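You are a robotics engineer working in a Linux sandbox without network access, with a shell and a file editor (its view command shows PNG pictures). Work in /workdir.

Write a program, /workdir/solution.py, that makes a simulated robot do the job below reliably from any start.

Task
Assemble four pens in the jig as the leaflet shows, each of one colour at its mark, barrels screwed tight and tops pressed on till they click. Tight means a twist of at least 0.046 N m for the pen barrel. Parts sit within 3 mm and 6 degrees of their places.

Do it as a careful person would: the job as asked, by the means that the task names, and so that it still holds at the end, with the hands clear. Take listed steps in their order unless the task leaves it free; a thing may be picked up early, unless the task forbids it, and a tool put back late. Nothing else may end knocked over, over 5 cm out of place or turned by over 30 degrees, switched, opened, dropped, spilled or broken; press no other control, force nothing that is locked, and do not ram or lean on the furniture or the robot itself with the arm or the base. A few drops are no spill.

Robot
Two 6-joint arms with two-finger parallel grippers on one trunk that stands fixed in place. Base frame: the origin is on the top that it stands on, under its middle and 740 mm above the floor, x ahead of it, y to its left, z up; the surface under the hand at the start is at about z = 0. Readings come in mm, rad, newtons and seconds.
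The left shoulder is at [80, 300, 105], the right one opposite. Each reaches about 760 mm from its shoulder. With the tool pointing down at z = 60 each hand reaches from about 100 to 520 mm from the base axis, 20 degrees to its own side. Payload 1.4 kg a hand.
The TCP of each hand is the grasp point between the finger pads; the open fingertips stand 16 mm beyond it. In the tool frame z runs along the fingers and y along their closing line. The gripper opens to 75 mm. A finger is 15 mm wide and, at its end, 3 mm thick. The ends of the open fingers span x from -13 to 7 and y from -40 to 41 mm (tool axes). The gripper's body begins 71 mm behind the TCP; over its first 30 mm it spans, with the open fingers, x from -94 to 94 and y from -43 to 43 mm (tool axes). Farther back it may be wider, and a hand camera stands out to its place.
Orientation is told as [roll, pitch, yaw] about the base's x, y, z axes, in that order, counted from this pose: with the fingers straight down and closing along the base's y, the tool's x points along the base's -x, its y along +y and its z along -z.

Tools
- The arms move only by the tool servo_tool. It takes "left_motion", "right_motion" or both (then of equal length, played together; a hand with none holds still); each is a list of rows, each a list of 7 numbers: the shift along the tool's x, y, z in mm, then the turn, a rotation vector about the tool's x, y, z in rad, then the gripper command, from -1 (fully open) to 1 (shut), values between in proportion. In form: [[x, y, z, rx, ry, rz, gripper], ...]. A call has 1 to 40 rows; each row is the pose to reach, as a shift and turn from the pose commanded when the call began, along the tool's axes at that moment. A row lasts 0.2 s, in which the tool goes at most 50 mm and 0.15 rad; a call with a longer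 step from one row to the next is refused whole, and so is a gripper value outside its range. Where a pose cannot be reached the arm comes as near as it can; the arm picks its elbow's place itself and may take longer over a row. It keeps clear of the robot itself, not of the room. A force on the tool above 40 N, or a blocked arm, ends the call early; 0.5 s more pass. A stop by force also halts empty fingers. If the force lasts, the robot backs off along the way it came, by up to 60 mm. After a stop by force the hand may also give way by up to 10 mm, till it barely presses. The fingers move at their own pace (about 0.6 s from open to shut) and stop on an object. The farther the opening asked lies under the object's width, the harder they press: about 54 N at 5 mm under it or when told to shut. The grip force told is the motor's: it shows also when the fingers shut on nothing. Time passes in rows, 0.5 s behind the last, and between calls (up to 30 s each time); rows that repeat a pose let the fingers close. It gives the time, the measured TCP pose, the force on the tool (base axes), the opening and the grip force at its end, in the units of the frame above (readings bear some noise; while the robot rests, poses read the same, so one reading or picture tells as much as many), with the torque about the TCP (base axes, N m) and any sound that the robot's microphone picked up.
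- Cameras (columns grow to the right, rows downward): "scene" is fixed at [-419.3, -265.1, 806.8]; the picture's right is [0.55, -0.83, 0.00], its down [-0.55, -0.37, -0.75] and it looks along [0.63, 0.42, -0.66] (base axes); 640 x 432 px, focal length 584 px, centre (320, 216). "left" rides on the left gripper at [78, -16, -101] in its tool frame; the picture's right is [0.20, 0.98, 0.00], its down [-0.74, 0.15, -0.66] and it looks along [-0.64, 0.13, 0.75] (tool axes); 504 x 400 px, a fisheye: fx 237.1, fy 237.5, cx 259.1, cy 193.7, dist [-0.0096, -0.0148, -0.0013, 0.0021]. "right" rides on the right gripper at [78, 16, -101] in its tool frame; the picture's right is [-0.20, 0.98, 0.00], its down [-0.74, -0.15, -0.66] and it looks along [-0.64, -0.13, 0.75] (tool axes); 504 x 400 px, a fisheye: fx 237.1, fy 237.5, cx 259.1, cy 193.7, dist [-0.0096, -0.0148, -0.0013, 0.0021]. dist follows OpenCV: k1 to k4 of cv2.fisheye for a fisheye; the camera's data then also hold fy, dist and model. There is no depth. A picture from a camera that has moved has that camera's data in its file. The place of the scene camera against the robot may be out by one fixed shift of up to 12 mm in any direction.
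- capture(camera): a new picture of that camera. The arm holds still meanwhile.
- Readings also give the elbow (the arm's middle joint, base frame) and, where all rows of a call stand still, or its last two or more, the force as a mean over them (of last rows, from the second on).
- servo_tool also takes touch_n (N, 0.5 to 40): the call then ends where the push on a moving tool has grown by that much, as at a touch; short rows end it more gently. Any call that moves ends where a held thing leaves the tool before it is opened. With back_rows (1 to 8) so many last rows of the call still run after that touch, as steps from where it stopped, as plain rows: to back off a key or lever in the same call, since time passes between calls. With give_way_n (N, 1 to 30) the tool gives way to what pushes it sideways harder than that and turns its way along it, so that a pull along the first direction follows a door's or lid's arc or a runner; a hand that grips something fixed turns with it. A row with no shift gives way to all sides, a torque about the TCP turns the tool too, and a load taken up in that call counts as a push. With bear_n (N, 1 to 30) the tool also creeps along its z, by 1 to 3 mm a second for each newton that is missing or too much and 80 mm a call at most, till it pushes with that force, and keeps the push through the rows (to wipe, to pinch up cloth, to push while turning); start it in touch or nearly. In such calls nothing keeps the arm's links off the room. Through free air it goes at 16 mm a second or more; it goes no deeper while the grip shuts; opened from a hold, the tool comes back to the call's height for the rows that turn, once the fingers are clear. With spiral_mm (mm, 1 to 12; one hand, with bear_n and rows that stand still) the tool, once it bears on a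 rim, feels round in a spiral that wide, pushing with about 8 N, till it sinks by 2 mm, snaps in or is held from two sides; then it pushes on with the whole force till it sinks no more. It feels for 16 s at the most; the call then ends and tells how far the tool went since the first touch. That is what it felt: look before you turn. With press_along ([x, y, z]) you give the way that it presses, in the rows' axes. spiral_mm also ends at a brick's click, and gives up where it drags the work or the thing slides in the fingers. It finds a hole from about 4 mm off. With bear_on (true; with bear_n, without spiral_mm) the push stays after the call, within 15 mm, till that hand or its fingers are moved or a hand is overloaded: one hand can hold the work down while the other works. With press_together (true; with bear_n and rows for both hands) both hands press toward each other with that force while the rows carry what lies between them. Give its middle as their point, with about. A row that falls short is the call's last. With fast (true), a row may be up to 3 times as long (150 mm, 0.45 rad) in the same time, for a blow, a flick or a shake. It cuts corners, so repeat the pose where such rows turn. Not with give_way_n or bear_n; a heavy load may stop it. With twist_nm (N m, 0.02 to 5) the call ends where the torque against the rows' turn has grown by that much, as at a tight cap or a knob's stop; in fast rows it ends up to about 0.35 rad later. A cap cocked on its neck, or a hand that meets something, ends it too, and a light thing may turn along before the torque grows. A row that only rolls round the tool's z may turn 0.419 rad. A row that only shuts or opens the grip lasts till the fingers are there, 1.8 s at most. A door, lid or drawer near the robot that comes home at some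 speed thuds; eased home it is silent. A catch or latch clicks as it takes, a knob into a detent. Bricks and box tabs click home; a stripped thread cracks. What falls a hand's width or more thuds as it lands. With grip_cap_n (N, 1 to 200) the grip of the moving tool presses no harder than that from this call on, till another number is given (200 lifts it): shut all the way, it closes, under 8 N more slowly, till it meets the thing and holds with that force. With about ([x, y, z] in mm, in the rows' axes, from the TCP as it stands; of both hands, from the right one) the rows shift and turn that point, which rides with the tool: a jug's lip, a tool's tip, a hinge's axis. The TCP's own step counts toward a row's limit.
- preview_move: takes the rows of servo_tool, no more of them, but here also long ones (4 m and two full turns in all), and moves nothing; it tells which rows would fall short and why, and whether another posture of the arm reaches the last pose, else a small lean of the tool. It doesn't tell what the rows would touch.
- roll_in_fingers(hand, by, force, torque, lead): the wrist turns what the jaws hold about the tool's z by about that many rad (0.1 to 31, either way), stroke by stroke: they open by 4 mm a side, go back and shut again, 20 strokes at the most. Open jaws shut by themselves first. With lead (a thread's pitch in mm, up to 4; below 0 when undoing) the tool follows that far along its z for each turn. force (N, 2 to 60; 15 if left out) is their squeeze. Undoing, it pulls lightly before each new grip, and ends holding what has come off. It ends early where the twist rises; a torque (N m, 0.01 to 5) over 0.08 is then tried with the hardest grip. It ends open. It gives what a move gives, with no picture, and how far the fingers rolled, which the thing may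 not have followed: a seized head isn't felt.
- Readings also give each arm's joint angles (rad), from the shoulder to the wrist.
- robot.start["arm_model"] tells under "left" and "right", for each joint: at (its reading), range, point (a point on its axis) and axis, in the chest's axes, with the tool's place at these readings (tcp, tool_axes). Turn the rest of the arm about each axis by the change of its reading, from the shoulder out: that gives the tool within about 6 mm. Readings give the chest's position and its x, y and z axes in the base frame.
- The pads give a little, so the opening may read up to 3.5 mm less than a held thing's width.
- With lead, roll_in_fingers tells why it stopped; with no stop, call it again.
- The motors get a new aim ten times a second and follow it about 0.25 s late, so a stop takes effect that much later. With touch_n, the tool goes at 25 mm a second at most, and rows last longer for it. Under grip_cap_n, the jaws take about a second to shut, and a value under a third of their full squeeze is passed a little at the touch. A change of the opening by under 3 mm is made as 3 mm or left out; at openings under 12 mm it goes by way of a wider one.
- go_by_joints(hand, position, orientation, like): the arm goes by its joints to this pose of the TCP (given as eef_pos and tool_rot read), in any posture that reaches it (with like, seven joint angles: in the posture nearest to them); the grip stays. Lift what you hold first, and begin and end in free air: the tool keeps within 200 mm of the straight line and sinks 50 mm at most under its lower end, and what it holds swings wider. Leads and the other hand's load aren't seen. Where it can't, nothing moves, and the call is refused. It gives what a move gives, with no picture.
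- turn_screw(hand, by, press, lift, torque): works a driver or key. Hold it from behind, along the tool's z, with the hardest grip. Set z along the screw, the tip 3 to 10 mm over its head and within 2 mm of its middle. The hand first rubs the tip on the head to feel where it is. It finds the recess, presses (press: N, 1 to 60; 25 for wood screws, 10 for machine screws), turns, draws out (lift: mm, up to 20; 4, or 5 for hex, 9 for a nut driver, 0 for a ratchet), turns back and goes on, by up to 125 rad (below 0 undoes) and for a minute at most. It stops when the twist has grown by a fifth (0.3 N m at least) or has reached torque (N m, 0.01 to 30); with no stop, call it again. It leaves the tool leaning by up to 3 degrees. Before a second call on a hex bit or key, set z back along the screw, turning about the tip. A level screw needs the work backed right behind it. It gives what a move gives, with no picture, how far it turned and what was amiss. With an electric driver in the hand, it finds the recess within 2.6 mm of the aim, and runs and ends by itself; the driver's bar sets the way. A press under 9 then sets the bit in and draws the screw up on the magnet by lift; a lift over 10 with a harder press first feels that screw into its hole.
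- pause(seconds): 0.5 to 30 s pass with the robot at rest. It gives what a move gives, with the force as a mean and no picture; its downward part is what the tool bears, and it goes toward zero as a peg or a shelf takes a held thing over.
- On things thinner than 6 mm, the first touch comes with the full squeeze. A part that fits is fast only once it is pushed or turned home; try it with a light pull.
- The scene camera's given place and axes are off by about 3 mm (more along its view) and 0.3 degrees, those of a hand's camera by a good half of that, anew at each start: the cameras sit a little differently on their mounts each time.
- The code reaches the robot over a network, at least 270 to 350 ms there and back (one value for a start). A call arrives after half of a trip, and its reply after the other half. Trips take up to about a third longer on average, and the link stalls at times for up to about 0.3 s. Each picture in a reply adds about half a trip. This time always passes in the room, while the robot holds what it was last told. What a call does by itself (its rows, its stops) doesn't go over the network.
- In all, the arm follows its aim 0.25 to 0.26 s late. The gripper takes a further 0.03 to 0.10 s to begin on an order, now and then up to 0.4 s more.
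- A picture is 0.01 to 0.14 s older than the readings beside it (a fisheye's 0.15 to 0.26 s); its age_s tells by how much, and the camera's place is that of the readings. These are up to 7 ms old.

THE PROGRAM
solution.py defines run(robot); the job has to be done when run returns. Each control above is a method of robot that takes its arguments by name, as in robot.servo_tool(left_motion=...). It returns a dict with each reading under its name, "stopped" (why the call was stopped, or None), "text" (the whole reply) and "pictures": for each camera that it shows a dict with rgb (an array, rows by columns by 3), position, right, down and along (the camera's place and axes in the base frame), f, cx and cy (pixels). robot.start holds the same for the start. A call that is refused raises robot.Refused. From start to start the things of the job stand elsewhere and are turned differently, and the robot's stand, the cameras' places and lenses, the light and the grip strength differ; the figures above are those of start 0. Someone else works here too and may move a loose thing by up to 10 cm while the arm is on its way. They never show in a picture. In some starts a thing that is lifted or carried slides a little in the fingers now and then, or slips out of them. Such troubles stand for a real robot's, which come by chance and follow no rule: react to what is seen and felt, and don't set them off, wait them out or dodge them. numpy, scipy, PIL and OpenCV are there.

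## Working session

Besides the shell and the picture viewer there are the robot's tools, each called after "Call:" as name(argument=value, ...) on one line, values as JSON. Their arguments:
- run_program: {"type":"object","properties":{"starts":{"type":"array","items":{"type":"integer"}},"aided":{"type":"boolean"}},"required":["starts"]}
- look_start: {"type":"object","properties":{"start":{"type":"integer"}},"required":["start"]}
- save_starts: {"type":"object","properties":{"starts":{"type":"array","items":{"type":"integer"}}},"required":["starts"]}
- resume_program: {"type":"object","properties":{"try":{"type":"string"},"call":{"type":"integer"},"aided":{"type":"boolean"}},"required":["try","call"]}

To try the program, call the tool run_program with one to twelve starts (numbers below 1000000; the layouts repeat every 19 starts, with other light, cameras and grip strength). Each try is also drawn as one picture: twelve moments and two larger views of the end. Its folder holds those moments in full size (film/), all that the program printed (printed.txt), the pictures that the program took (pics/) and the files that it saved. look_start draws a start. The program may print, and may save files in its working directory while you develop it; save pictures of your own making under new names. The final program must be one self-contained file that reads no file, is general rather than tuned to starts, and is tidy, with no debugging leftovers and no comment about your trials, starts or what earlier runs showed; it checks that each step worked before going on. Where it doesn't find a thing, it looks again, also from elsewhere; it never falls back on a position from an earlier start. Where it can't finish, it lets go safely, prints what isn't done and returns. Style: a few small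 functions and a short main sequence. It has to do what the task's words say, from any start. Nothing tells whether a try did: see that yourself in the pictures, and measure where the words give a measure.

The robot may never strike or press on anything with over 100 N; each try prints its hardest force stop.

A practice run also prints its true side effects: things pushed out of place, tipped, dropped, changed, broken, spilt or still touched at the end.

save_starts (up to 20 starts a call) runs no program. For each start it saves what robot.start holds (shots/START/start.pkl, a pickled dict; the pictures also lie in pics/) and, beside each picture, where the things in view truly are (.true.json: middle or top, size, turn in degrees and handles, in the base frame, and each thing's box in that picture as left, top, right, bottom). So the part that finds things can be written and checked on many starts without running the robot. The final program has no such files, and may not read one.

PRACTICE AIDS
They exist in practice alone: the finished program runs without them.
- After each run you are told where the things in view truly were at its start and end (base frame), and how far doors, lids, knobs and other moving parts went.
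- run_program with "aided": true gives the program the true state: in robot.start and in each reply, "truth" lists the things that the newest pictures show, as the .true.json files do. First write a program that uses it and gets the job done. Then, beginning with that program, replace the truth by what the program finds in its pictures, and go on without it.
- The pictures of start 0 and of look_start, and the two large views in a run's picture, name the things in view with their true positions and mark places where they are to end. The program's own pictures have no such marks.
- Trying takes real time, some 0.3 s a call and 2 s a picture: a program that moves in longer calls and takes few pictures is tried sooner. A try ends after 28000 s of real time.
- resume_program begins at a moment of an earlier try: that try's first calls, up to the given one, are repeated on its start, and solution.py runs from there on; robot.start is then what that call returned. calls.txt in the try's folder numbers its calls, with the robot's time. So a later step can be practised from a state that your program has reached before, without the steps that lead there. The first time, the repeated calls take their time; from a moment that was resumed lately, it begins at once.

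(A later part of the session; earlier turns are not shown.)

Call:
run_program(starts=[25,27,28,45,60,62,63,66,67,69,70,71], aided=true)

```text
start 25: the program ran to its end; ended at 2398 s after 777 calls; force stops 0; side effects: none; picture: runs/020_start25/film.png
truly, at the start (base frame, mm): pen grip middle [355.0, 305.0, 33.0], turned -90.0 degrees; ink refill middle [304.0, 364.0, 52.0], turned -90.0 degrees; pen grip middle [255.0, 305.0, 33.0], turned -80.0 degrees; ink refill middle [404.0, 364.0, 52.0], turned -90.0 degrees; pen grip middle [405.0, 305.0, 33.0], turned -70.0 degrees; ink refill middle [254.0, 364.0, 52.0], turned -90.0 degrees; pen grip middle [305.0, 305.0, 33.0], turned -60.0 degrees; ink refill middle [354.0, 364.0, 52.0], turned -90.0 degrees; pen barrel middle [405.0, -60.0, 38.0], turned -90.0 degrees; pen top middle [255.0, -132.0, 42.0], turned -90.0 degrees; pen barrel middle [305.0, -60.0, 38.0], turned -90.0 degrees; pen top middle [355.0, -132.0, 42.0], turned -90.0 degrees; pen barrel middle [355.0, -60.0, 38.0], turned -90.0 degrees; pen top middle [305.0, -132.0, 42.0], turned -90.0 degrees; pen barrel middle [255.0, -60.0, 38.0], turned -90.0 degrees; pen top middle [405.0, -132.0, 42.0], turned -90.0 degrees
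truly, at the end (base frame, mm): pen grip middle [280.0, 204.0, 34.0], turned -88.0 degrees; pen grip middle [280.0, 148.0, 34.0], turned -90.0 degrees; pen grip middle [280.0, 92.0, 34.0], turned -90.0 degrees; pen grip middle [280.0, 36.0, 34.0], turned -90.0 degrees; pen barrel middle [280.0, 204.0, 91.0], turned -113.0 degrees; pen top middle [280.0, 202.0, 124.0], turned -90.0 degrees; pen barrel middle [280.0, 148.0, 91.0], turned -91.0 degrees; pen top middle [280.0, 146.0, 124.0], turned -91.0 degrees; pen barrel middle [280.0, 93.0, 91.0], turned -95.0 degrees; pen top middle [281.0, 91.0, 124.0], turned -91.0 degrees; pen barrel middle [280.0, 36.0, 91.0], turned -83.0 degrees; pen top middle [280.0, 34.0, 124.0], turned -90.0 degrees; large thumb nut middle [270.0, 530.0, 16.0], turned 90.0 degrees; large thumb nut middle [330.0, 530.0, 16.0], turned 90.0 degrees; leaflet middle [598.0, 157.0, 133.0], turned -94.0 degrees
295:blue barrel: it does not sit right; 306:blue barrel: it is not where it was seen; 777:All four pens are assembled. | real 2152

start 27: the program ran to its end; ended at 887 s after 385 calls; force stops 0; side effects: none; picture: runs/020_start27/film.png
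truly, at the start (base frame, mm): pen grip middle [355.0, 155.0, 33.0], turned -90.0 degrees; ink refill middle [304.0, 214.0, 52.0], turned -90.0 degrees; pen grip middle [255.0, 155.0, 33.0], turned -80.0 degrees; ink refill middle [404.0, 214.0, 52.0], turned -90.0 degrees; pen grip middle [405.0, 155.0, 33.0], turned -70.0 degrees; ink refill middle [254.0, 214.0, 52.0], turned -90.0 degrees; pen grip middle [305.0, 155.0, 33.0], turned -60.0 degrees; ink refill middle [354.0, 214.0, 52.0], turned -90.0 degrees; pen barrel middle [405.0, -210.0, 38.0], turned -90.0 degrees; pen top middle [255.0, -282.0, 42.0], turned -90.0 degrees; pen barrel middle [305.0, -210.0, 38.0], turned -90.0 degrees; pen top middle [355.0, -282.0, 42.0], turned -90.0 degrees; pen barrel middle [355.0, -210.0, 38.0], turned -90.0 degrees; pen top middle [305.0, -282.0, 42.0], turned -90.0 degrees; pen barrel middle [255.0, -210.0, 38.0], turned -90.0 degrees; pen top middle [405.0, -282.0, 42.0], turned -90.0 degrees
truly, at the end (base frame, mm): pen grip middle [280.0, 54.0, 34.0], turned -90.0 degrees; pen grip middle [280.0, -2.0, 34.0], turned -90.0 degrees; ink refill middle [279.0, -5.0, 67.0], turned -114.0 degrees; pen grip middle [280.0, -58.0, 34.0], turned -90.0 degrees; ink refill middle [280.0, -57.0, 67.0], turned -120.0 degrees; pen grip middle [280.0, -114.0, 34.0], turned -90.0 degrees; ink refill middle [280.0, -112.0, 67.0], turned -124.0 degrees; pen barrel middle [281.0, 57.0, 94.0], turned -73.0 degrees; pen top middle [255.0, -282.0, 42.0], turned -90.0 degrees; pen barrel middle [305.0, -210.0, 38.0], turned -90.0 degrees; pen top middle [355.0, -282.0, 42.0], turned -90.0 degrees; pen barrel middle [355.0, -210.0, 38.0], turned -90.0 degrees; pen top middle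 [305.0, -282.0, 42.0], turned -90.0 degrees; pen barrel middle [255.0, -210.0, 38.0], turned -90.0 degrees; pen top middle [405.0, -282.0, 42.0], turned -90.0 degrees; large thumb nut middle [270.0, 380.0, 16.0], turned 90.0 degrees
286:red barrel: row 1 steps farther than a row can; nothing moved; 289:red barrel: row 1 steps farther than a row can; nothing moved; 292:red barrel: row 1 steps farther than a row can; nothing moved; 295:red barrel: row 1 steps farther than a row can; nothing moved; 298:red barrel: row 1 steps farther than a row can; nothing moved; 301:red barrel: row 1 steps farther than a row can; nothing moved; 304:green barrel: row 1 steps farther than a row can; nothing moved; 307:green barrel: row 1 steps farther than a row can; nothing moved; 310:green barrel: row 1 steps farther than a row can; nothin | real 1005

start 28: the program ran to its end; ended at 2001 s after 659 calls; force stops 0; side effects: none; picture: runs/020_start28/film.png
truly, at the start (base frame, mm): pen grip middle [305.0, 205.0, 33.0], turned -90.0 degrees; ink refill middle [254.0, 264.0, 52.0], turned -90.0 degrees; pen grip middle [205.0, 205.0, 33.0], turned -80.0 degrees; ink refill middle [354.0, 264.0, 52.0], turned -90.0 degrees; pen grip middle [355.0, 205.0, 33.0], turned -70.0 degrees; ink refill middle [204.0, 264.0, 52.0], turned -90.0 degrees; pen grip middle [255.0, 205.0, 33.0], turned -60.0 degrees; ink refill middle [304.0, 264.0, 52.0], turned -90.0 degrees; pen barrel middle [355.0, -160.0, 38.0], turned -90.0 degrees; pen top middle [205.0, -232.0, 42.0], turned -90.0 degrees; pen barrel middle [255.0, -160.0, 38.0], turned -90.0 degrees; pen top middle [305.0, -232.0, 42.0], turned -90.0 degrees; pen barrel middle [305.0, -160.0, 38.0],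 turned -90.0 degrees; pen top middle [255.0, -232.0, 42.0], turned -90.0 degrees; pen barrel middle [205.0, -160.0, 38.0], turned -90.0 degrees; pen top middle [355.0, -232.0, 42.0], turned -90.0 degrees
truly, at the end (base frame, mm): pen grip middle [230.0, 104.0, 34.0], turned -90.0 degrees; pen grip middle [230.0, 48.0, 34.0], turned -30.0 degrees; pen grip middle [230.0, -8.0, 34.0], turned -90.0 degrees; pen grip middle [230.0, -64.0, 34.0], turned -89.0 degrees; pen barrel middle [230.0, 104.0, 91.0], turned -64.0 degrees; pen top middle [230.0, 102.0, 124.0], turned -91.0 degrees; pen barrel middle [230.0, 48.0, 91.0], turned -66.0 degrees; pen top middle [230.0, 46.0, 124.0], turned -91.0 degrees; pen barrel middle [230.0, -8.0, 91.0], turned -64.0 degrees; pen top middle [231.0, -11.0, 124.0], turned -90.0 degrees; pen barrel middle [230.0, -64.0, 91.0], turned -75.0 degrees; pen top middle [230.0, -66.0, 124.0], turned -91.0 degrees; large thumb nut middle [220.0, 430.0, 16.0], turned 90.0 degrees; large thumb nut middle [280.0, 430.0, 16.0], turned 90.0 degrees; leaflet middle [527.0, 5.0, 133.0], turned -89.0 degrees; clamp bar middle [410.0, 650.0, 22.0], turned -90.0 degrees
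659:All four pens are assembled. | real 1743

start 45: the program ran to its end; ended at 994 s after 408 calls; force stops 0; side effects: none; picture: runs/020_start45/film.png
truly, at the start (base frame, mm): pen grip middle [305.0, 205.0, 33.0], turned -90.0 degrees; ink refill middle [254.0, 264.0, 52.0], turned -90.0 degrees; pen grip middle [205.0, 205.0, 33.0], turned -80.0 degrees; ink refill middle [354.0, 264.0, 52.0], turned -90.0 degrees; pen grip middle [355.0, 205.0, 33.0], turned -70.0 degrees; pen grip middle [255.0, 205.0, 33.0], turned -60.0 degrees; ink refill middle [304.0, 264.0, 52.0], turned -90.0 degrees; pen barrel middle [355.0, -160.0, 38.0], turned -90.0 degrees; pen top middle [205.0, -232.0, 42.0], turned -90.0 degrees; pen barrel middle [255.0, -160.0, 38.0], turned -90.0 degrees; pen top middle [305.0, -232.0, 42.0], turned -90.0 degrees; pen barrel middle [305.0, -160.0, 38.0], turned -90.0 degrees; pen top middle [255.0, -232.0, 42.0], turned -90.0 degrees; pen barrel middle [205.0, -160.0, 38.0], turned -90.0 degrees; pen top middle [355.0, -232.0, 42.0], turned -90.0 degrees; large thumb nut middle [280.0, 430.0, 16.0], turned 90.0 degrees
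truly, at the end (base frame, mm): pen grip middle [230.0, 104.0, 34.0], turned -150.0 degrees; pen grip middle [230.0, 48.0, 34.0], turned -30.0 degrees; ink refill middle [229.0, 49.0, 67.0], turned -117.0 degrees; pen grip middle [230.0, -8.0, 34.0], turned -90.0 degrees; ink refill middle [229.0, -8.0, 67.0], turned -151.0 degrees; pen grip middle [230.0, -64.0, 34.0], turned -90.0 degrees; ink refill middle [230.0, -62.0, 67.0], turned -126.0 degrees; pen barrel middle [231.0, 105.0, 94.0], turned -68.0 degrees; pen top middle [205.0, -232.0, 42.0], turned -90.0 degrees; pen barrel middle [255.0, -160.0, 38.0], turned -90.0 degrees; pen top middle [305.0, -232.0, 42.0], turned -90.0 degrees; pen barrel middle [305.0, -160.0, 38.0], turned -90.0 degrees; pen top middle [255.0, -232.0, 42.0], turned -90.0 degrees; pen barrel middle [205.0, -160.0, 38.0], turned -90.0 degrees; pen top middle [355.0, -232.0, 42.0], turned -90.0 degrees; large thumb nut middle [220.0, 430.0, 16.0], turned 90.0 degrees
310:red barrel: row 1 steps farther than a row can; nothing moved; 313:red barrel: row 1 steps farther than a row can; nothing moved; 316:red barrel: row 1 steps farther than a row can; nothing moved; 319:red barrel: row 1 steps farther than a row can; nothing moved; 322:red barrel: row 1 steps farther than a row can; nothing moved; 325:red barrel: row 1 steps farther than a row can; nothing moved; 328:green barrel: row 1 steps farther than a row can; nothing moved; 331:green barrel: row 1 steps farther than a row can; nothing moved; 334:green barrel: row 1 steps farther than a row can; nothin | real 992

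start 60: the program ran to its end; ended at 2204 s after 716 calls; force stops 0; side effects: none; picture: runs/020_start60/film.png
truly, at the start (base frame, mm): pen grip middle [255.0, 205.0, 33.0], turned -90.0 degrees; ink refill middle [204.0, 264.0, 52.0], turned -90.0 degrees; ink refill middle [304.0, 264.0, 52.0], turned -90.0 degrees; pen grip middle [305.0, 205.0, 33.0], turned -70.0 degrees; ink refill middle [254.0, 264.0, 52.0], turned -90.0 degrees; pen barrel middle [305.0, -160.0, 38.0], turned -90.0 degrees; pen barrel middle [205.0, -160.0, 38.0], turned -90.0 degrees; pen top middle [255.0, -232.0, 42.0], turned -90.0 degrees; pen barrel middle [255.0, -160.0, 38.0], turned -90.0 degrees; pen barrel middle [155.0, -160.0, 38.0], turned -90.0 degrees; pen top middle [305.0, -232.0, 42.0], turned -90.0 degrees; large thumb nut middle [230.0, 430.0, 16.0], turned 90.0 degrees; leaflet middle [491.0, -51.0, 133.0], turned -87.0 degrees; large thumb nut middle [170.0, 430.0, 16.0], turned 90.0 degrees; clamp bar middle [360.0, 650.0, 22.0], turned -90.0 degrees; leaflet middle [519.0, 680.0, 133.0], turned -90.0 degrees
truly, at the end (base frame, mm): pen grip middle [180.0, 104.0, 34.0], turned -89.0 degrees; pen grip middle [180.0, 48.0, 34.0], turned -28.0 degrees; pen grip middle [180.0, -8.0, 34.0], turned -90.0 degrees; pen grip middle [180.0, -64.0, 34.0], turned -29.0 degrees; pen barrel middle [180.0, 104.0, 91.0], turned -47.0 degrees; pen top middle [181.0, 102.0, 124.0], turned -89.0 degrees; pen barrel middle [180.0, 48.0, 91.0], turned -57.0 degrees; pen top middle [181.0, 47.0, 124.0], turned -90.0 degrees; pen barrel middle [180.0, -8.0, 91.0], turned -64.0 degrees; pen top middle [180.0, -10.0, 124.0], turned -90.0 degrees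; pen barrel middle [180.0, -64.0, 91.0], turned -60.0 degrees; pen top middle [180.0, -66.0, 124.0], turned -91.0 degrees; large thumb nut middle [230.0, 430.0, 16.0], turned 90.0 degrees; large thumb nut middle [170.0, 430.0, 16.0], turned 90.0 degrees; leaflet middle [491.0, -51.0, 133.0], turned -87.0 degrees; clamp bar middle [360.0, 650.0, 22.0], turned -90.0 degrees
508:blue top: the right arm cannot reach over [ 164. -231.]; 679:   STOP servo_tool stopped in row 3 (right hand): it sank and bears again, or is held from two sides; the comm; 716:All four pens are assembled. | real 1896

start 62: the program ran to its end; ended at 2370 s after 784 calls; force stops 0; side effects: none; picture: runs/020_start62/film.png
truly, at the start (base frame, mm): pen grip middle [355.0, 155.0, 33.0], turned -90.0 degrees; ink refill middle [304.0, 214.0, 52.0], turned -90.0 degrees; pen grip middle [255.0, 155.0, 33.0], turned -80.0 degrees; ink refill middle [404.0, 214.0, 52.0], turned -90.0 degrees; pen grip middle [405.0, 155.0, 33.0], turned -70.0 degrees; ink refill middle [254.0, 214.0, 52.0], turned -90.0 degrees; pen grip middle [305.0, 155.0, 33.0], turned -60.0 degrees; ink refill middle [354.0, 214.0, 52.0], turned -90.0 degrees; pen barrel middle [405.0, -210.0, 38.0], turned -90.0 degrees; pen top middle [255.0, -282.0, 42.0], turned -90.0 degrees; pen barrel middle [305.0, -210.0, 38.0], turned -90.0 degrees; pen top middle [355.0, -282.0, 42.0], turned -90.0 degrees; pen barrel middle [355.0, -210.0, 38.0], turned -90.0 degrees; pen top middle [305.0, -282.0, 42.0], turned -90.0 degrees; pen barrel middle [255.0, -210.0, 38.0], turned -90.0 degrees; pen top middle [405.0, -282.0, 42.0], turned -90.0 degrees
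truly, at the end (base frame, mm): pen grip middle [280.0, 54.0, 34.0], turned -90.0 degrees; pen grip middle [280.0, -2.0, 34.0], turned -90.0 degrees; pen grip middle [280.0, -58.0, 34.0], turned -90.0 degrees; pen grip middle [280.0, -114.0, 34.0], turned -90.0 degrees; pen barrel middle [280.0, 54.0, 91.0], turned -74.0 degrees; pen top middle [280.0, 52.0, 124.0], turned -91.0 degrees; pen barrel middle [280.0, -1.0, 91.0], turned -77.0 degrees; pen top middle [280.0, -2.0, 124.0], turned -90.0 degrees; pen barrel middle [280.0, -58.0, 91.0], turned -106.0 degrees; pen top middle [280.0, -60.0, 124.0], turned -90.0 degrees; pen barrel middle [280.0, -114.0, 91.0], turned -126.0 degrees; pen top middle [280.0, -117.0, 124.0], turned -91.0 degrees; large thumb nut middle [270.0, 380.0, 16.0], turned 90.0 degrees; large thumb nut middle [330.0, 380.0, 16.0], turned 90.0 degrees; leaflet middle [573.0, -60.0, 133.0], turned -100.0 degrees; clamp bar middle [460.0, 600.0, 22.0], turned -90.0 degrees
374:green barrel: it does not sit right; 443:black barrel: it does not sit right; 784:All four pens are assembled. | real 2018

start 63: the program ran to its end; ended at 2158 s after 703 calls; force stops 0; side effects: none; picture: runs/020_start63/film.png
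truly, at the start (base frame, mm): pen grip middle [355.0, 305.0, 33.0], turned -90.0 degrees; ink refill middle [304.0, 364.0, 52.0], turned -90.0 degrees; pen grip middle [255.0, 305.0, 33.0], turned -80.0 degrees; ink refill middle [404.0, 364.0, 52.0], turned -90.0 degrees; pen grip middle [405.0, 305.0, 33.0], turned -70.0 degrees; ink refill middle [254.0, 364.0, 52.0], turned -90.0 degrees; pen grip middle [305.0, 305.0, 33.0], turned -60.0 degrees; ink refill middle [354.0, 364.0, 52.0], turned -90.0 degrees; pen barrel middle [405.0, -60.0, 38.0], turned -90.0 degrees; pen top middle [255.0, -132.0, 42.0], turned -90.0 degrees; pen barrel middle [305.0, -60.0, 38.0], turned -90.0 degrees; pen top middle [355.0, -132.0, 42.0], turned -90.0 degrees; pen barrel middle [355.0, -60.0, 38.0], turned -90.0 degrees; pen top middle [305.0, -132.0, 42.0], turned -90.0 degrees; pen barrel middle [255.0, -60.0, 38.0], turned -90.0 degrees; pen top middle [405.0, -132.0, 42.0], turned -90.0 degrees
truly, at the end (base frame, mm): pen grip middle [280.0, 204.0, 34.0], turned -32.0 degrees; pen grip middle [280.0, 148.0, 34.0], turned -90.0 degrees; pen grip middle [280.0, 92.0, 34.0], turned -90.0 degrees; pen grip middle [280.0, 36.0, 34.0], turned -90.0 degrees; pen barrel middle [280.0, 204.0, 91.0], turned -78.0 degrees; pen top middle [280.0, 202.0, 124.0], turned -89.0 degrees; pen barrel middle [280.0, 148.0, 91.0], turned -87.0 degrees; pen top middle [280.0, 146.0, 124.0], turned -90.0 degrees; pen barrel middle [280.0, 92.0, 91.0], turned -95.0 degrees; pen top middle [281.0, 90.0, 124.0], turned -90.0 degrees; pen barrel middle [280.0, 36.0, 91.0], turned -75.0 degrees; pen top middle [280.0, 34.0, 124.0], turned -90.0 degrees; large thumb nut middle [270.0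, 530.0, 16.0], turned 90.0 degrees; large thumb nut middle [330.0, 530.0, 16.0], turned 90.0 degrees; leaflet middle [598.0, 157.0, 133.0], turned -94.0 degrees
703:All four pens are assembled. | real 1859

start 66: the program ran to its end; ended at 2003 s after 674 calls; force stops 1, the hardest at 40 N; side effects: none; picture: runs/020_start66/film.png
truly, at the start (base frame, mm): pen grip middle [305.0, 205.0, 33.0], turned -90.0 degrees; ink refill middle [254.0, 264.0, 52.0], turned -90.0 degrees; pen grip middle [205.0, 205.0, 33.0], turned -80.0 degrees; ink refill middle [354.0, 264.0, 52.0], turned -90.0 degrees; pen grip middle [355.0, 205.0, 33.0], turned -70.0 degrees; ink refill middle [204.0, 264.0, 52.0], turned -90.0 degrees; pen grip middle [255.0, 205.0, 33.0], turned -60.0 degrees; ink refill middle [304.0, 264.0, 52.0], turned -90.0 degrees; pen barrel middle [355.0, -160.0, 38.0], turned -90.0 degrees; pen top middle [205.0, -232.0, 42.0], turned -90.0 degrees; pen barrel middle [255.0, -160.0, 38.0], turned -90.0 degrees; pen top middle [305.0, -232.0, 42.0], turned -90.0 degrees; pen barrel middle [305.0, -160.0, 38.0], turned -90.0 degrees; pen top middle [255.0, -232.0, 42.0], turned -90.0 degrees; pen barrel middle [205.0, -160.0, 38.0], turned -90.0 degrees; pen top middle [355.0, -232.0, 42.0], turned -90.0 degrees
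truly, at the end (base frame, mm): pen grip middle [230.0, 104.0, 34.0], turned -90.0 degrees; pen grip middle [230.0, 48.0, 34.0], turned -30.0 degrees; pen grip middle [230.0, -8.0, 34.0], turned -92.0 degrees; pen grip middle [230.0, -64.0, 34.0], turned -90.0 degrees; pen barrel middle [230.0, 104.0, 91.0], turned -63.0 degrees; pen top middle [230.0, 102.0, 124.0], turned -91.0 degrees; pen barrel middle [230.0, 48.0, 91.0], turned -56.0 degrees; pen top middle [230.0, 46.0, 124.0], turned -91.0 degrees; pen barrel middle [230.0, -8.0, 91.0], turned -72.0 degrees; pen top middle [230.0, -10.0, 124.0], turned -90.0 degrees; pen barrel middle [230.0, -64.0, 91.0], turned -76.0 degrees; pen top middle [230.0, -66.0, 124.0], turned -90.0 degrees; large thumb nut middle [280.0, 430.0, 16.0], turned 90.0 degrees; large thumb nut middle [220.0, 430.0, 16.0], turned 90.0 degrees; leaflet middle [527.0, 5.0, 133.0], turned -89.0 degrees; clamp bar middle [410.0, 650.0, 22.0], turned -90.0 degrees
87:   STOP servo_tool stopped in row 14 (left hand): the force on the tool passed its limit at 40 N (the readings; 87:red grip: the left arm did not get through: stopped in row 14 (left hand): the force on the tool passed its li; 674:All four pens are assembled. | real 1716

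start 67: the program ran to its end; ended at 1985 s after 669 calls; force stops 0; side effects: none; picture: runs/020_start67/film.png
truly, at the start (base frame, mm): pen grip middle [255.0, 205.0, 33.0], turned -90.0 degrees; ink refill middle [204.0, 264.0, 52.0], turned -90.0 degrees; pen grip middle [155.0, 205.0, 33.0], turned -80.0 degrees; ink refill middle [304.0, 264.0, 52.0], turned -90.0 degrees; pen grip middle [305.0, 205.0, 33.0], turned -70.0 degrees; ink refill middle [154.0, 264.0, 52.0], turned -90.0 degrees; pen grip middle [205.0, 205.0, 33.0], turned -60.0 degrees; ink refill middle [254.0, 264.0, 52.0], turned -90.0 degrees; pen barrel middle [305.0, -160.0, 38.0], turned -90.0 degrees; pen top middle [155.0, -232.0, 42.0], turned -90.0 degrees; pen barrel middle [205.0, -160.0, 38.0], turned -90.0 degrees; pen top middle [255.0, -232.0, 42.0], turned -90.0 degrees; pen barrel middle [255.0, -160.0, 38.0], turned -90.0 degrees; pen top middle [205.0, -232.0, 42.0], turned -90.0 degrees; pen barrel middle [155.0, -160.0, 38.0], turned -90.0 degrees; pen top middle [305.0, -232.0, 42.0], turned -90.0 degrees
truly, at the end (base frame, mm): pen grip middle [180.0, 104.0, 34.0], turned -90.0 degrees; pen grip middle [180.0, 48.0, 34.0], turned -30.0 degrees; pen grip middle [180.0, -8.0, 34.0], turned -90.0 degrees; pen grip middle [180.0, -64.0, 34.0], turned -33.0 degrees; pen barrel middle [180.0, 104.0, 91.0], turned -59.0 degrees; pen top middle [180.0, 102.0, 124.0], turned -90.0 degrees; pen barrel middle [180.0, 49.0, 91.0], turned -63.0 degrees; pen top middle [180.0, 48.0, 124.0], turned -90.0 degrees; pen barrel middle [180.0, -8.0, 91.0], turned -76.0 degrees; pen top middle [180.0, -10.0, 124.0], turned -90.0 degrees; pen barrel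 middle [180.0, -64.0, 91.0], turned -73.0 degrees; pen top middle [180.0, -66.0, 124.0], turned -95.0 degrees; large thumb nut middle [230.0, 430.0, 16.0], turned 90.0 degrees; leaflet middle [482.0, 7.0, 133.0], turned -93.0 degrees; clamp bar middle [360.0, 650.0, 22.0], turned -90.0 degrees
280:   STOP servo_tool stopped in row 3 (right hand): it sank and bears again, or is held from two sides; the comm; 506:blue top: the right arm cannot reach over [ 165. -235.]; 669:All four pens are assembled. | real 1707

start 69: the program ran to its end; ended at 2295 s after 762 calls; force stops 0; side effects: none; picture: runs/020_start69/film.png
truly, at the start (base frame, mm): pen grip middle [355.0, 205.0, 33.0], turned -90.0 degrees; ink refill middle [304.0, 264.0, 52.0], turned -90.0 degrees; pen grip middle [255.0, 205.0, 33.0], turned -80.0 degrees; ink refill middle [404.0, 264.0, 52.0], turned -90.0 degrees; pen grip middle [405.0, 205.0, 33.0], turned -70.0 degrees; ink refill middle [254.0, 264.0, 52.0], turned -90.0 degrees; pen grip middle [305.0, 205.0, 33.0], turned -60.0 degrees; ink refill middle [354.0, 264.0, 52.0], turned -90.0 degrees; pen barrel middle [405.0, -160.0, 38.0], turned -90.0 degrees; pen top middle [255.0, -232.0, 42.0], turned -90.0 degrees; pen barrel middle [305.0, -160.0, 38.0], turned -90.0 degrees; pen top middle [355.0, -232.0, 42.0], turned -90.0 degrees; pen barrel middle [355.0, -160.0, 38.0], turned -90.0 degrees; pen top middle [305.0, -232.0, 42.0], turned -90.0 degrees; pen barrel middle [255.0, -160.0, 38.0], turned -90.0 degrees; pen top middle [405.0, -232.0, 42.0], turned -90.0 degrees
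truly, at the end (base frame, mm): pen grip middle [280.0, 104.0, 34.0], turned -90.0 degrees; pen grip middle [280.0, 48.0, 34.0], turned -90.0 degrees; pen grip middle [280.0, -8.0, 34.0], turned -90.0 degrees; pen grip middle [280.0, -64.0, 34.0], turned -91.0 degrees; pen barrel middle [280.0, 104.0, 91.0], turned -69.0 degrees; pen top middle [280.0, 102.0, 124.0], turned -90.0 degrees; pen barrel middle [279.0, 49.0, 91.0], turned -75.0 degrees; pen top middle [278.0, 48.0, 124.0], turned -91.0 degrees; pen barrel middle [280.0, -8.0, 91.0], turned -79.0 degrees; pen top middle [280.0, -10.0, 124.0], turned -90.0 degrees; pen barrel middle [280.0, -64.0, 91.0], turned -102.0 degrees; pen top middle [280.0, -66.0, 124.0], turned -90.0 degrees; large thumb nut middle [270.0, 430.0, 16.0], turned 90.0 degrees; large thumb nut middle [330.0, 430.0, 16.0], turned 90.0 degrees; leaflet middle [568.0, -50.0, 133.0], turned -96.0 degrees
298:   STOP servo_tool stopped in row 3 (right hand): it sank and bears again, or is held from two sides; the comm; 418:black barrel: it does not sit right; 762:All four pens are assembled. | real 2011

start 70: the program ran to its end; ended at 2227 s after 724 calls; force stops 1, the hardest at 40 N; side effects: none; picture: runs/020_start70/film.png
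truly, at the start (base frame, mm): pen grip middle [305.0, 255.0, 33.0], turned -90.0 degrees; ink refill middle [254.0, 314.0, 52.0], turned -90.0 degrees; ink refill middle [354.0, 314.0, 52.0], turned -90.0 degrees; pen grip middle [355.0, 255.0, 33.0], turned -70.0 degrees; pen grip middle [255.0, 255.0, 33.0], turned -60.0 degrees; ink refill middle [304.0, 314.0, 52.0], turned -90.0 degrees; pen barrel middle [355.0, -110.0, 38.0], turned -90.0 degrees; pen top middle [205.0, -182.0, 42.0], turned -90.0 degrees; pen barrel middle [255.0, -110.0, 38.0], turned -90.0 degrees; pen top middle [305.0, -182.0, 42.0], turned -90.0 degrees; pen barrel middle [305.0, -110.0, 38.0], turned -90.0 degrees; pen top middle [255.0, -182.0, 42.0], turned -90.0 degrees; pen barrel middle [205.0, -110.0, 38.0], turned -90.0 degrees; pen top middle [355.0, -182.0, 42.0], turned -90.0 degrees; leaflet middle [525.0, 137.0, 133.0], turned -93.0 degrees; large thumb nut middle [280.0, 480.0, 16.0], turned 90.0 degrees
truly, at the end (base frame, mm): pen grip middle [230.0, 154.0, 34.0], turned -88.0 degrees; pen grip middle [230.0, 98.0, 34.0], turned -31.0 degrees; pen grip middle [230.0, 42.0, 34.0], turned -90.0 degrees; pen grip middle [230.0, -14.0, 34.0], turned -89.0 degrees; pen barrel middle [230.0, 154.0, 91.0], turned -88.0 degrees; pen top middle [230.0, 152.0, 124.0], turned -90.0 degrees; pen barrel middle [230.0, 98.0, 91.0], turned -102.0 degrees; pen top middle [230.0, 96.0, 124.0], turned -91.0 degrees; pen barrel middle [230.0, 42.0, 91.0], turned -70.0 degrees; pen top middle [230.0, 40.0, 124.0], turned -91.0 degrees; pen barrel middle [230.0, -14.0, 91.0], turned -70.0 degrees; pen top middle [230.0, -16.0, 124.0], turned -90.0 degrees; large thumb nut middle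 [280.0, 480.0, 16.0], turned 90.0 degrees; leaflet middle [525.0, 137.0, 133.0], turned -93.0 degrees
379:   STOP servo_tool stopped in row 3 (right hand): it sank and bears again, or is held from two sides; the comm; 532:   STOP servo_tool stopped in row 10 (right hand): the force on the tool passed its limit at 40 N (the reading; 532:black barrel: the right arm did not get through: stopped in row 10 (right hand): the force on the tool passed ; 724:All four pens are assembled. | real 1863

start 71: the program ran to its end; ended at 928 s after 394 calls; force stops 0; side effects: none; picture: runs/020_start71/film.png
truly, at the start (base frame, mm): pen grip middle [305.0, 205.0, 33.0], turned -90.0 degrees; ink refill middle [254.0, 264.0, 52.0], turned -90.0 degrees; pen grip middle [205.0, 205.0, 33.0], turned -80.0 degrees; ink refill middle [354.0, 264.0, 52.0], turned -90.0 degrees; pen grip middle [355.0, 205.0, 33.0], turned -70.0 degrees; ink refill middle [204.0, 264.0, 52.0], turned -90.0 degrees; pen grip middle [255.0, 205.0, 33.0], turned -60.0 degrees; ink refill middle [304.0, 264.0, 52.0], turned -90.0 degrees; pen barrel middle [355.0, -160.0, 38.0], turned -90.0 degrees; pen top middle [205.0, -232.0, 42.0], turned -90.0 degrees; pen barrel middle [255.0, -160.0, 38.0], turned -90.0 degrees; pen top middle [305.0, -232.0, 42.0], turned -90.0 degrees; pen barrel middle [305.0, -160.0, 38.0], turned -90.0 degrees; pen top middle [255.0, -232.0, 42.0], turned -90.0 degrees; pen barrel middle [205.0, -160.0, 38.0], turned -90.0 degrees; pen top middle [355.0, -232.0, 42.0], turned -90.0 degrees
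truly, at the end (base frame, mm): pen grip middle [230.0, 104.0, 34.0], turned -90.0 degrees; pen grip middle [230.0, 48.0, 34.0], turned -30.0 degrees; ink refill middle [231.0, 47.0, 67.0], turned -116.0 degrees; pen grip middle [230.0, -8.0, 34.0], turned -90.0 degrees; ink refill middle [231.0, -8.0, 67.0], turned -150.0 degrees; pen grip middle [230.0, -64.0, 34.0], turned -90.0 degrees; ink refill middle [229.0, -62.0, 67.0], turned -125.0 degrees; pen barrel middle [230.0, 102.0, 94.0], turned -65.0 degrees; pen top middle [205.0, -232.0, 42.0], turned -90.0 degrees; pen barrel middle [255.0, -160.0, 38.0], turned -90.0 degrees; pen top middle [305.0, -232.0, 42.0], turned -90.0 degrees; pen barrel middle [305.0, -160.0, 38.0], turned -90.0 degrees; pen top middle [255.0, -232.0, 42.0], turned -90.0 degrees; pen barrel middle [205.0, -160.0, 38.0], turned -90.0 degrees; pen top middle [355.0, -232.0, 42.0], turned -90.0 degrees; large thumb nut middle [220.0, 430.0, 16.0], turned 90.0 degrees
295:red barrel: row 1 steps farther than a row can; nothing moved; 298:red barrel: row 1 steps farther than a row can; nothing moved; 301:red barrel: row 1 steps farther than a row can; nothing moved; 304:red barrel: row 1 steps farther than a row can; nothing moved; 307:red barrel: row 1 steps farther than a row can; nothing moved; 310:red barrel: row 1 steps farther than a row can; nothing moved; 313:green barrel: row 1 steps farther than a row can; nothing moved; 316:green barrel: row 1 steps farther than a row can; nothing moved; 319:green barrel: row 1 steps farther than a row can; nothin | real 957
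```

```bash
cd /workdir/dev && ls && wc -l src/*.py && cat src/3_arm.py
```

```text
a1.py
a2.py
a3.py
a4.py
a5.py
a6.py
base.py
bias.py
build.py
core.py
dbg.py
dry.py
e1.py
e2.py
e3.py
e4.py
e5.py
e6.py
e7.py
e8.py
ed.py
exp_barrel.py
hook.py
kin.py
m1.py
m2.pkl
m2.py
p1.py
p2.py
p3.py
p4.py
replay.py
sheet.py
src
src_015
src_017
t1.py
t10.py
t11.py
t12.py
t13.py
t14.py
t15.py
t16.py
t17.py
t18.py
t19.py
t2.py
t3.py
t4.py
t5.py
t6.py
t7.py
t8.py
t9.py
vis.py
z.py
  184 src/1_geometry.py
  210 src/2_vision.py
  227 src/3_arm.py
  265 src/4_bench.py
  381 src/5_job.py
 1267 total
# ---------------------------------------------------------------- arms

FRICTION = np.array([12, 20, -25, 18, 11, -13]) / 1000  # how far each joint trails its command, rad
STIFFNESS = np.array([80, 80, 80, 10, 10, 10]) * 1000  # N mm per rad
WRIST_LAG = np.array([0, 0, 0, 0.6, 0.6, 0.6])  # rows by which the wrist is later than the arm
STRETCHED = 0.7  # the elbow's angle at which the arm is as good as straight
OPEN = 75
PINCH = frame(8 * Z)  # the middle of the pads, in the tool's frame


class Arm:
    """One arm. Its true joint angles are its readings plus an offset that the pictures tell."""

    def __init__(self, robot, side):
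        self.robot, self.side = robot, side
        model = robot.start["arm_model"][side]
        chest = frame_of(robot.start["chest position"], robot.start["chest axes"])
        self.used = [k for k, axis in enumerate(model["axis"]) if any(axis)]
        axes = np.array(model["axis"])[self.used] @ chest[:3, :3].T
        self.axes = axes / norm(axes, axis=1, keepdims=True)
        self.pivots = apply(chest, model["point"])[self.used]
        self.rest = np.array(model["at"])[self.used]
        self.limits = np.array(model["range"])[self.used].T
        self.rest_pose = chest @ frame_of(model["tcp"], model["tool_axes"])
        self.offset, self.doubt = np.zeros(6), 0.04
        self.outward = np.sign(self.pivots[0, 1])
        self.opening, self.held, self.hold, self.heard = OPEN, None, None, ""
        self.read(robot.start)
        self.resync()
        self.nominal_mount = inv(self.command) @ self.camera_pose(robot.start["pictures"][side])
        self.mount = self.nominal_mount

    def forward(self, joints):
        """The tool's pose, and each joint's twist."""
        pose, twists = np.eye(4), []
        for axis, pivot, angle in zip(self.axes, self.pivots, joints - self.rest):
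            twists.append(hinge(pose[:3, :3] @ axis, apply(pose, pivot)))
            pose = pose @ frame(pivot, axis * angle) @ frame(-pivot)
        return pose @ self.rest_pose, np.array(twists)

    def inverse(self, pose, joints=None):
        if joints is None:
            joints = self.rest + np.array([-self.heading(pose), 0, 0, 0, 0, wrap(bearing(-pose[:, 0]) - self.heading(pose))])
        for _ in range(40):
            now, twists = self.forward(joints)
            turn = turn_of(pose @ inv(now))
            error = np.r_[turn, pose[:3, 3] - now[:3, 3] - np.cross(turn, now[:3, 3])]
            step = np.linalg.lstsq(twists.T, error, rcond=None)[0]
            joints = joints + step / max(1, abs(step).max() / 0.4)
            if abs(step).max() < 1e-4:
                return wrap(joints)
        return joints + np.inf

    def margin(self, pose):
        """How far, at a true pose, the joints stay from their limits and the camera from the arm's foot."""
        joints = self.inverse(pose) - self.offset
        if not np.isfinite(joints).all():
            return -1
        camera = (self.forward(joints)[0] @ self.mount)[:3, 3]
        foot = norm(camera - (*self.pivots[0, :2], min(camera[2], self.pivots[1, 2]))) - 89
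        return min((joints - self.limits[0]).min(), (self.limits[1] - joints).min(), joints[2] - STRETCHED, foot / 150)

    def reach(self, pose, joints=None):
        """The joint command for a true pose."""
        joints = self.inverse(pose, joints)
        if not np.isfinite(joints).all():
            raise Trouble(f"the {self.side} arm cannot reach that far")
        return np.clip(joints - self.offset, self.limits[0] + 0.03, self.limits[1] - 0.03)

    @staticmethod
    def camera_pose(picture):
        return frame_of(picture["position"], [picture[k] for k in ("right", "down", "along")])

    def listen(self, reply):
        self.heard += "".join(line for line in reply.get("text", "").splitlines() if line.startswith("heard"))
        return reply

    def read(self, reply):
        self.reply = self.listen(reply)
        turn = Rotation.from_euler("xyz", reply[self.side + "_tool_rot"]).as_rotvec()
        self.joints = self.inverse(frame(reply[self.side + "_eef_pos"], turn) @ FINGERS_DOWN,
                                   np.array(reply[self.side + "_joint angles"])[self.used])
        self.width = reply[self.side + "_grip_width"]

    @property
    def pose(self):
        return self.forward(self.joints + self.offset)[0]

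    @property
    def aimed_pose(self):
        return self.forward(self.aim + self.offset)[0]

    def view(self):
        picture = self.listen(self.robot.capture(camera=self.side))["pictures"][self.side]
        view = View(picture, self.pose @ self.mount, Body("hand", "black", hand_shape(self.width), self.pose))
        view.arm, view.joints = self, self.joints
        return view

    def looseness(self, view):
        """The freedom of a view, and of what its hand holds, through the joints' offsets."""
        twists = self.forward(view.joints + self.offset)[1]
        return Freedom([view, view.hand] + [self.held] * bool(self.held), twists * self.doubt)

    def learn(self, view):
        self.offset = self.inverse(view.hand.pose, view.joints + self.offset) - view.joints

    def calibrate(self, views):
        """Finds the camera's place on the hand from the outline of the open fingers."""
        hand = Body("hand", "black", hand_shape(OPEN), np.eye(4))
        seen = [View(view.picture, self.mount, hand) for view in views]
        fit(seen, [hand], [], [play_of(seen, self.mount, [2] * 3, [0.002] * 3)], (10, 7, 4, 3, 2))
        self.mount = seen[0].pose
        for view in views:
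            view.pose = view.hand.pose @ self.mount

    def play(self, commands, **options):
        """Runs through joint commands, one a row."""
        commands = np.clip(commands, self.limits[0] + 0.01, self.limits[1] - 0.01)
        for batch in np.split(commands, range(40, len(commands), 40)):
            poses = [self.forward(joints)[0] for joints in batch]
            steps = [inv(self.command) @ pose for pose in poses]
            rows = [np.r_[s[:3, 3], turn_of(s), 1 - 2 * self.opening / OPEN].tolist() for s in steps]
            try:
                self.read(self.robot.servo_tool(**{self.side + "_motion": rows}, **options))
            except self.robot.Refused as refusal:
                raise Trouble(str(refusal)) from refusal
            self.command, self.aim = poses[-1], batch[-1]
            if self.reply["stopped"] or "out of reach" in self.reply["text"]:
                self.resync()
                raise Trouble(f"the {self.side} arm did not get through: {self.reply['stopped'] or 'out of reach'}")

    def resync(self):
        """After a move that the robot steered itself, the command is taken to be where the arm is."""
        self.command, self.aim, self.settled = self.forward(self.joints)[0], self.joints, 0

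    def through(self, poses):
        """Joint commands for a series of true poses."""
        path = [self.aim]
        for pose in poses:
            path.append(self.reach(pose, path[-1] + self.offset))
        return path[1:]

    def line(self, pose, pace=25, swing=0.08):
        """Joint commands along the straight line to a true pose, in steps of mm and rad."""
        start = self.aimed_pose
        step = inv(start) @ pose
        count = int(max(norm(step[:3, 3]) / pace, norm(turn_of(step)) / swing)) + 1
        return self.through(start @ frame(step[:3, 3] * share, turn_of(step) * share)
                            for share in np.arange(1, count + 1) / count)

    def arc(self, pose):
        """Joint commands that go evenly to a true pose; they stay within the joints' limits."""
        goal = self.reach(pose)
        twists = self.forward(self.aim)[1]
        sweep = abs(goal - self.aim)
        reach = norm(twists[:, 3:] + np.cross(twists[:, :3], self.command[:3, 3]), axis=1)
        count = int(max(sweep @ reach / 36, norm(sweep) / 0.07)) + 1
        return list(np.linspace(self.aim, goal, count + 1)[1:])

    def lead(self, path):
        """A path's commands, each ahead by as much as the moving joints trail."""
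        steps = np.diff([self.aim] + path, axis=0)
        pace = abs(steps).max(1, keepdims=True) + 1e-4
        return list(path + 0.75 * abs(FRICTION) * np.clip(steps / pace * 10, -1, 1))

    def move(self, path, shake=0.0, rest=2):
        commands = self.lead(path)
        commands += commands[-1:] * rest
        self.play([q + FRICTION * shake * (-1) ** (k // 2) for k, q in enumerate(commands)] + path[-1:])

    def settle(self, path, swings=12):
        """Follows a path and ends in a dying shake, which works the joints' friction off."""
        sizes = np.linspace(1.3, 0.6, swings) * (-1) ** np.arange(swings)
        self.play(self.lead(path) + [path[-1] + FRICTION * size for size in np.repeat(sizes, 2)] + path[-1:])
        self.settled += 1
        self.command = self.forward(self.aim + (self.joints - self.aim) / min(self.settled, 2))[0]

    def grip(self, opening, force=200):
        """Opens the fingers, or shuts them and waits till they press."""
        self.opening = opening
        for _ in range(3):
            self.play([self.aim] * (3 if opening else 9), grip_cap_n=force)
            if opening or self.reply[self.side + "_gripper_force"] > 3:
                return

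    def lift(self, height, pace):
        self.move(self.line(frame(height * Z) @ self.aimed_pose, pace), rest=1)

    def roll(self, pose, swing, opening, force=200):
        """Sets the fingers, then rolls the tool to a pose. Returns the twist that holds the last joint back."""
        self.opening = opening
        path = self.line(pose, swing=swing)
        commands = self.lead(path)
        early = list(commands + WRIST_LAG * np.diff([self.aim] + path, axis=0))
        self.play([self.aim] * (2 if opening else 6) + early + commands[-1:] * 4, fast=True, grip_cap_n=force)
        self.aim = path[-1]
        return (STIFFNESS * (self.aim - self.joints) * np.sign(path[-1] - path[0]))[5] / 1000

    def press(self, joints, force):
        """From a posture, bears straight down on the pads' middle with so many newtons."""
        pose, twists = self.forward(joints + self.offset)
        lever = (twists[:, 3:] + np.cross(twists[:, :3], (pose @ PINCH)[:3, 3]))[:, 2]
        goal = joints - force * lever / STIFFNESS
        self.play(list(np.linspace(self.aim, goal, 6)[1:]) + [goal] * 3)

    def heading(self, pose):
        """The compass direction from the arm's base to a pose."""
        return bearing(pose[:3, 3] - self.pivots[0])

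    def raised(self, pose, height):
        """The tool over a pose at some height, leaning out as far as it must to get there."""
        axis = frame(turn=Z * self.heading(pose))[:3, 1]
        for wanted, lean in itertools.product((0.06, 0.03), np.arange(0, 0.9, 0.04)):
            above = frame(turn=-axis * lean) @ pose
            above[:3, 3] = *pose[:2, 3], max(height, pose[2, 3])
            if self.margin(above) > wanted:
                return above
        raise Trouble(f"the {self.side} arm cannot reach over {pose[:2, 3].round()}")

    def travel(self, pose, height):
        """Up to a height, over, and down to a pose."""
        start = self.aimed_pose
        for stop in self.raised(start, height), self.raised(pose, height), pose:
            if not np.allclose(stop, self.aimed_pose, atol=0.02):
                self.move(self.arc(stop), rest=1)
```

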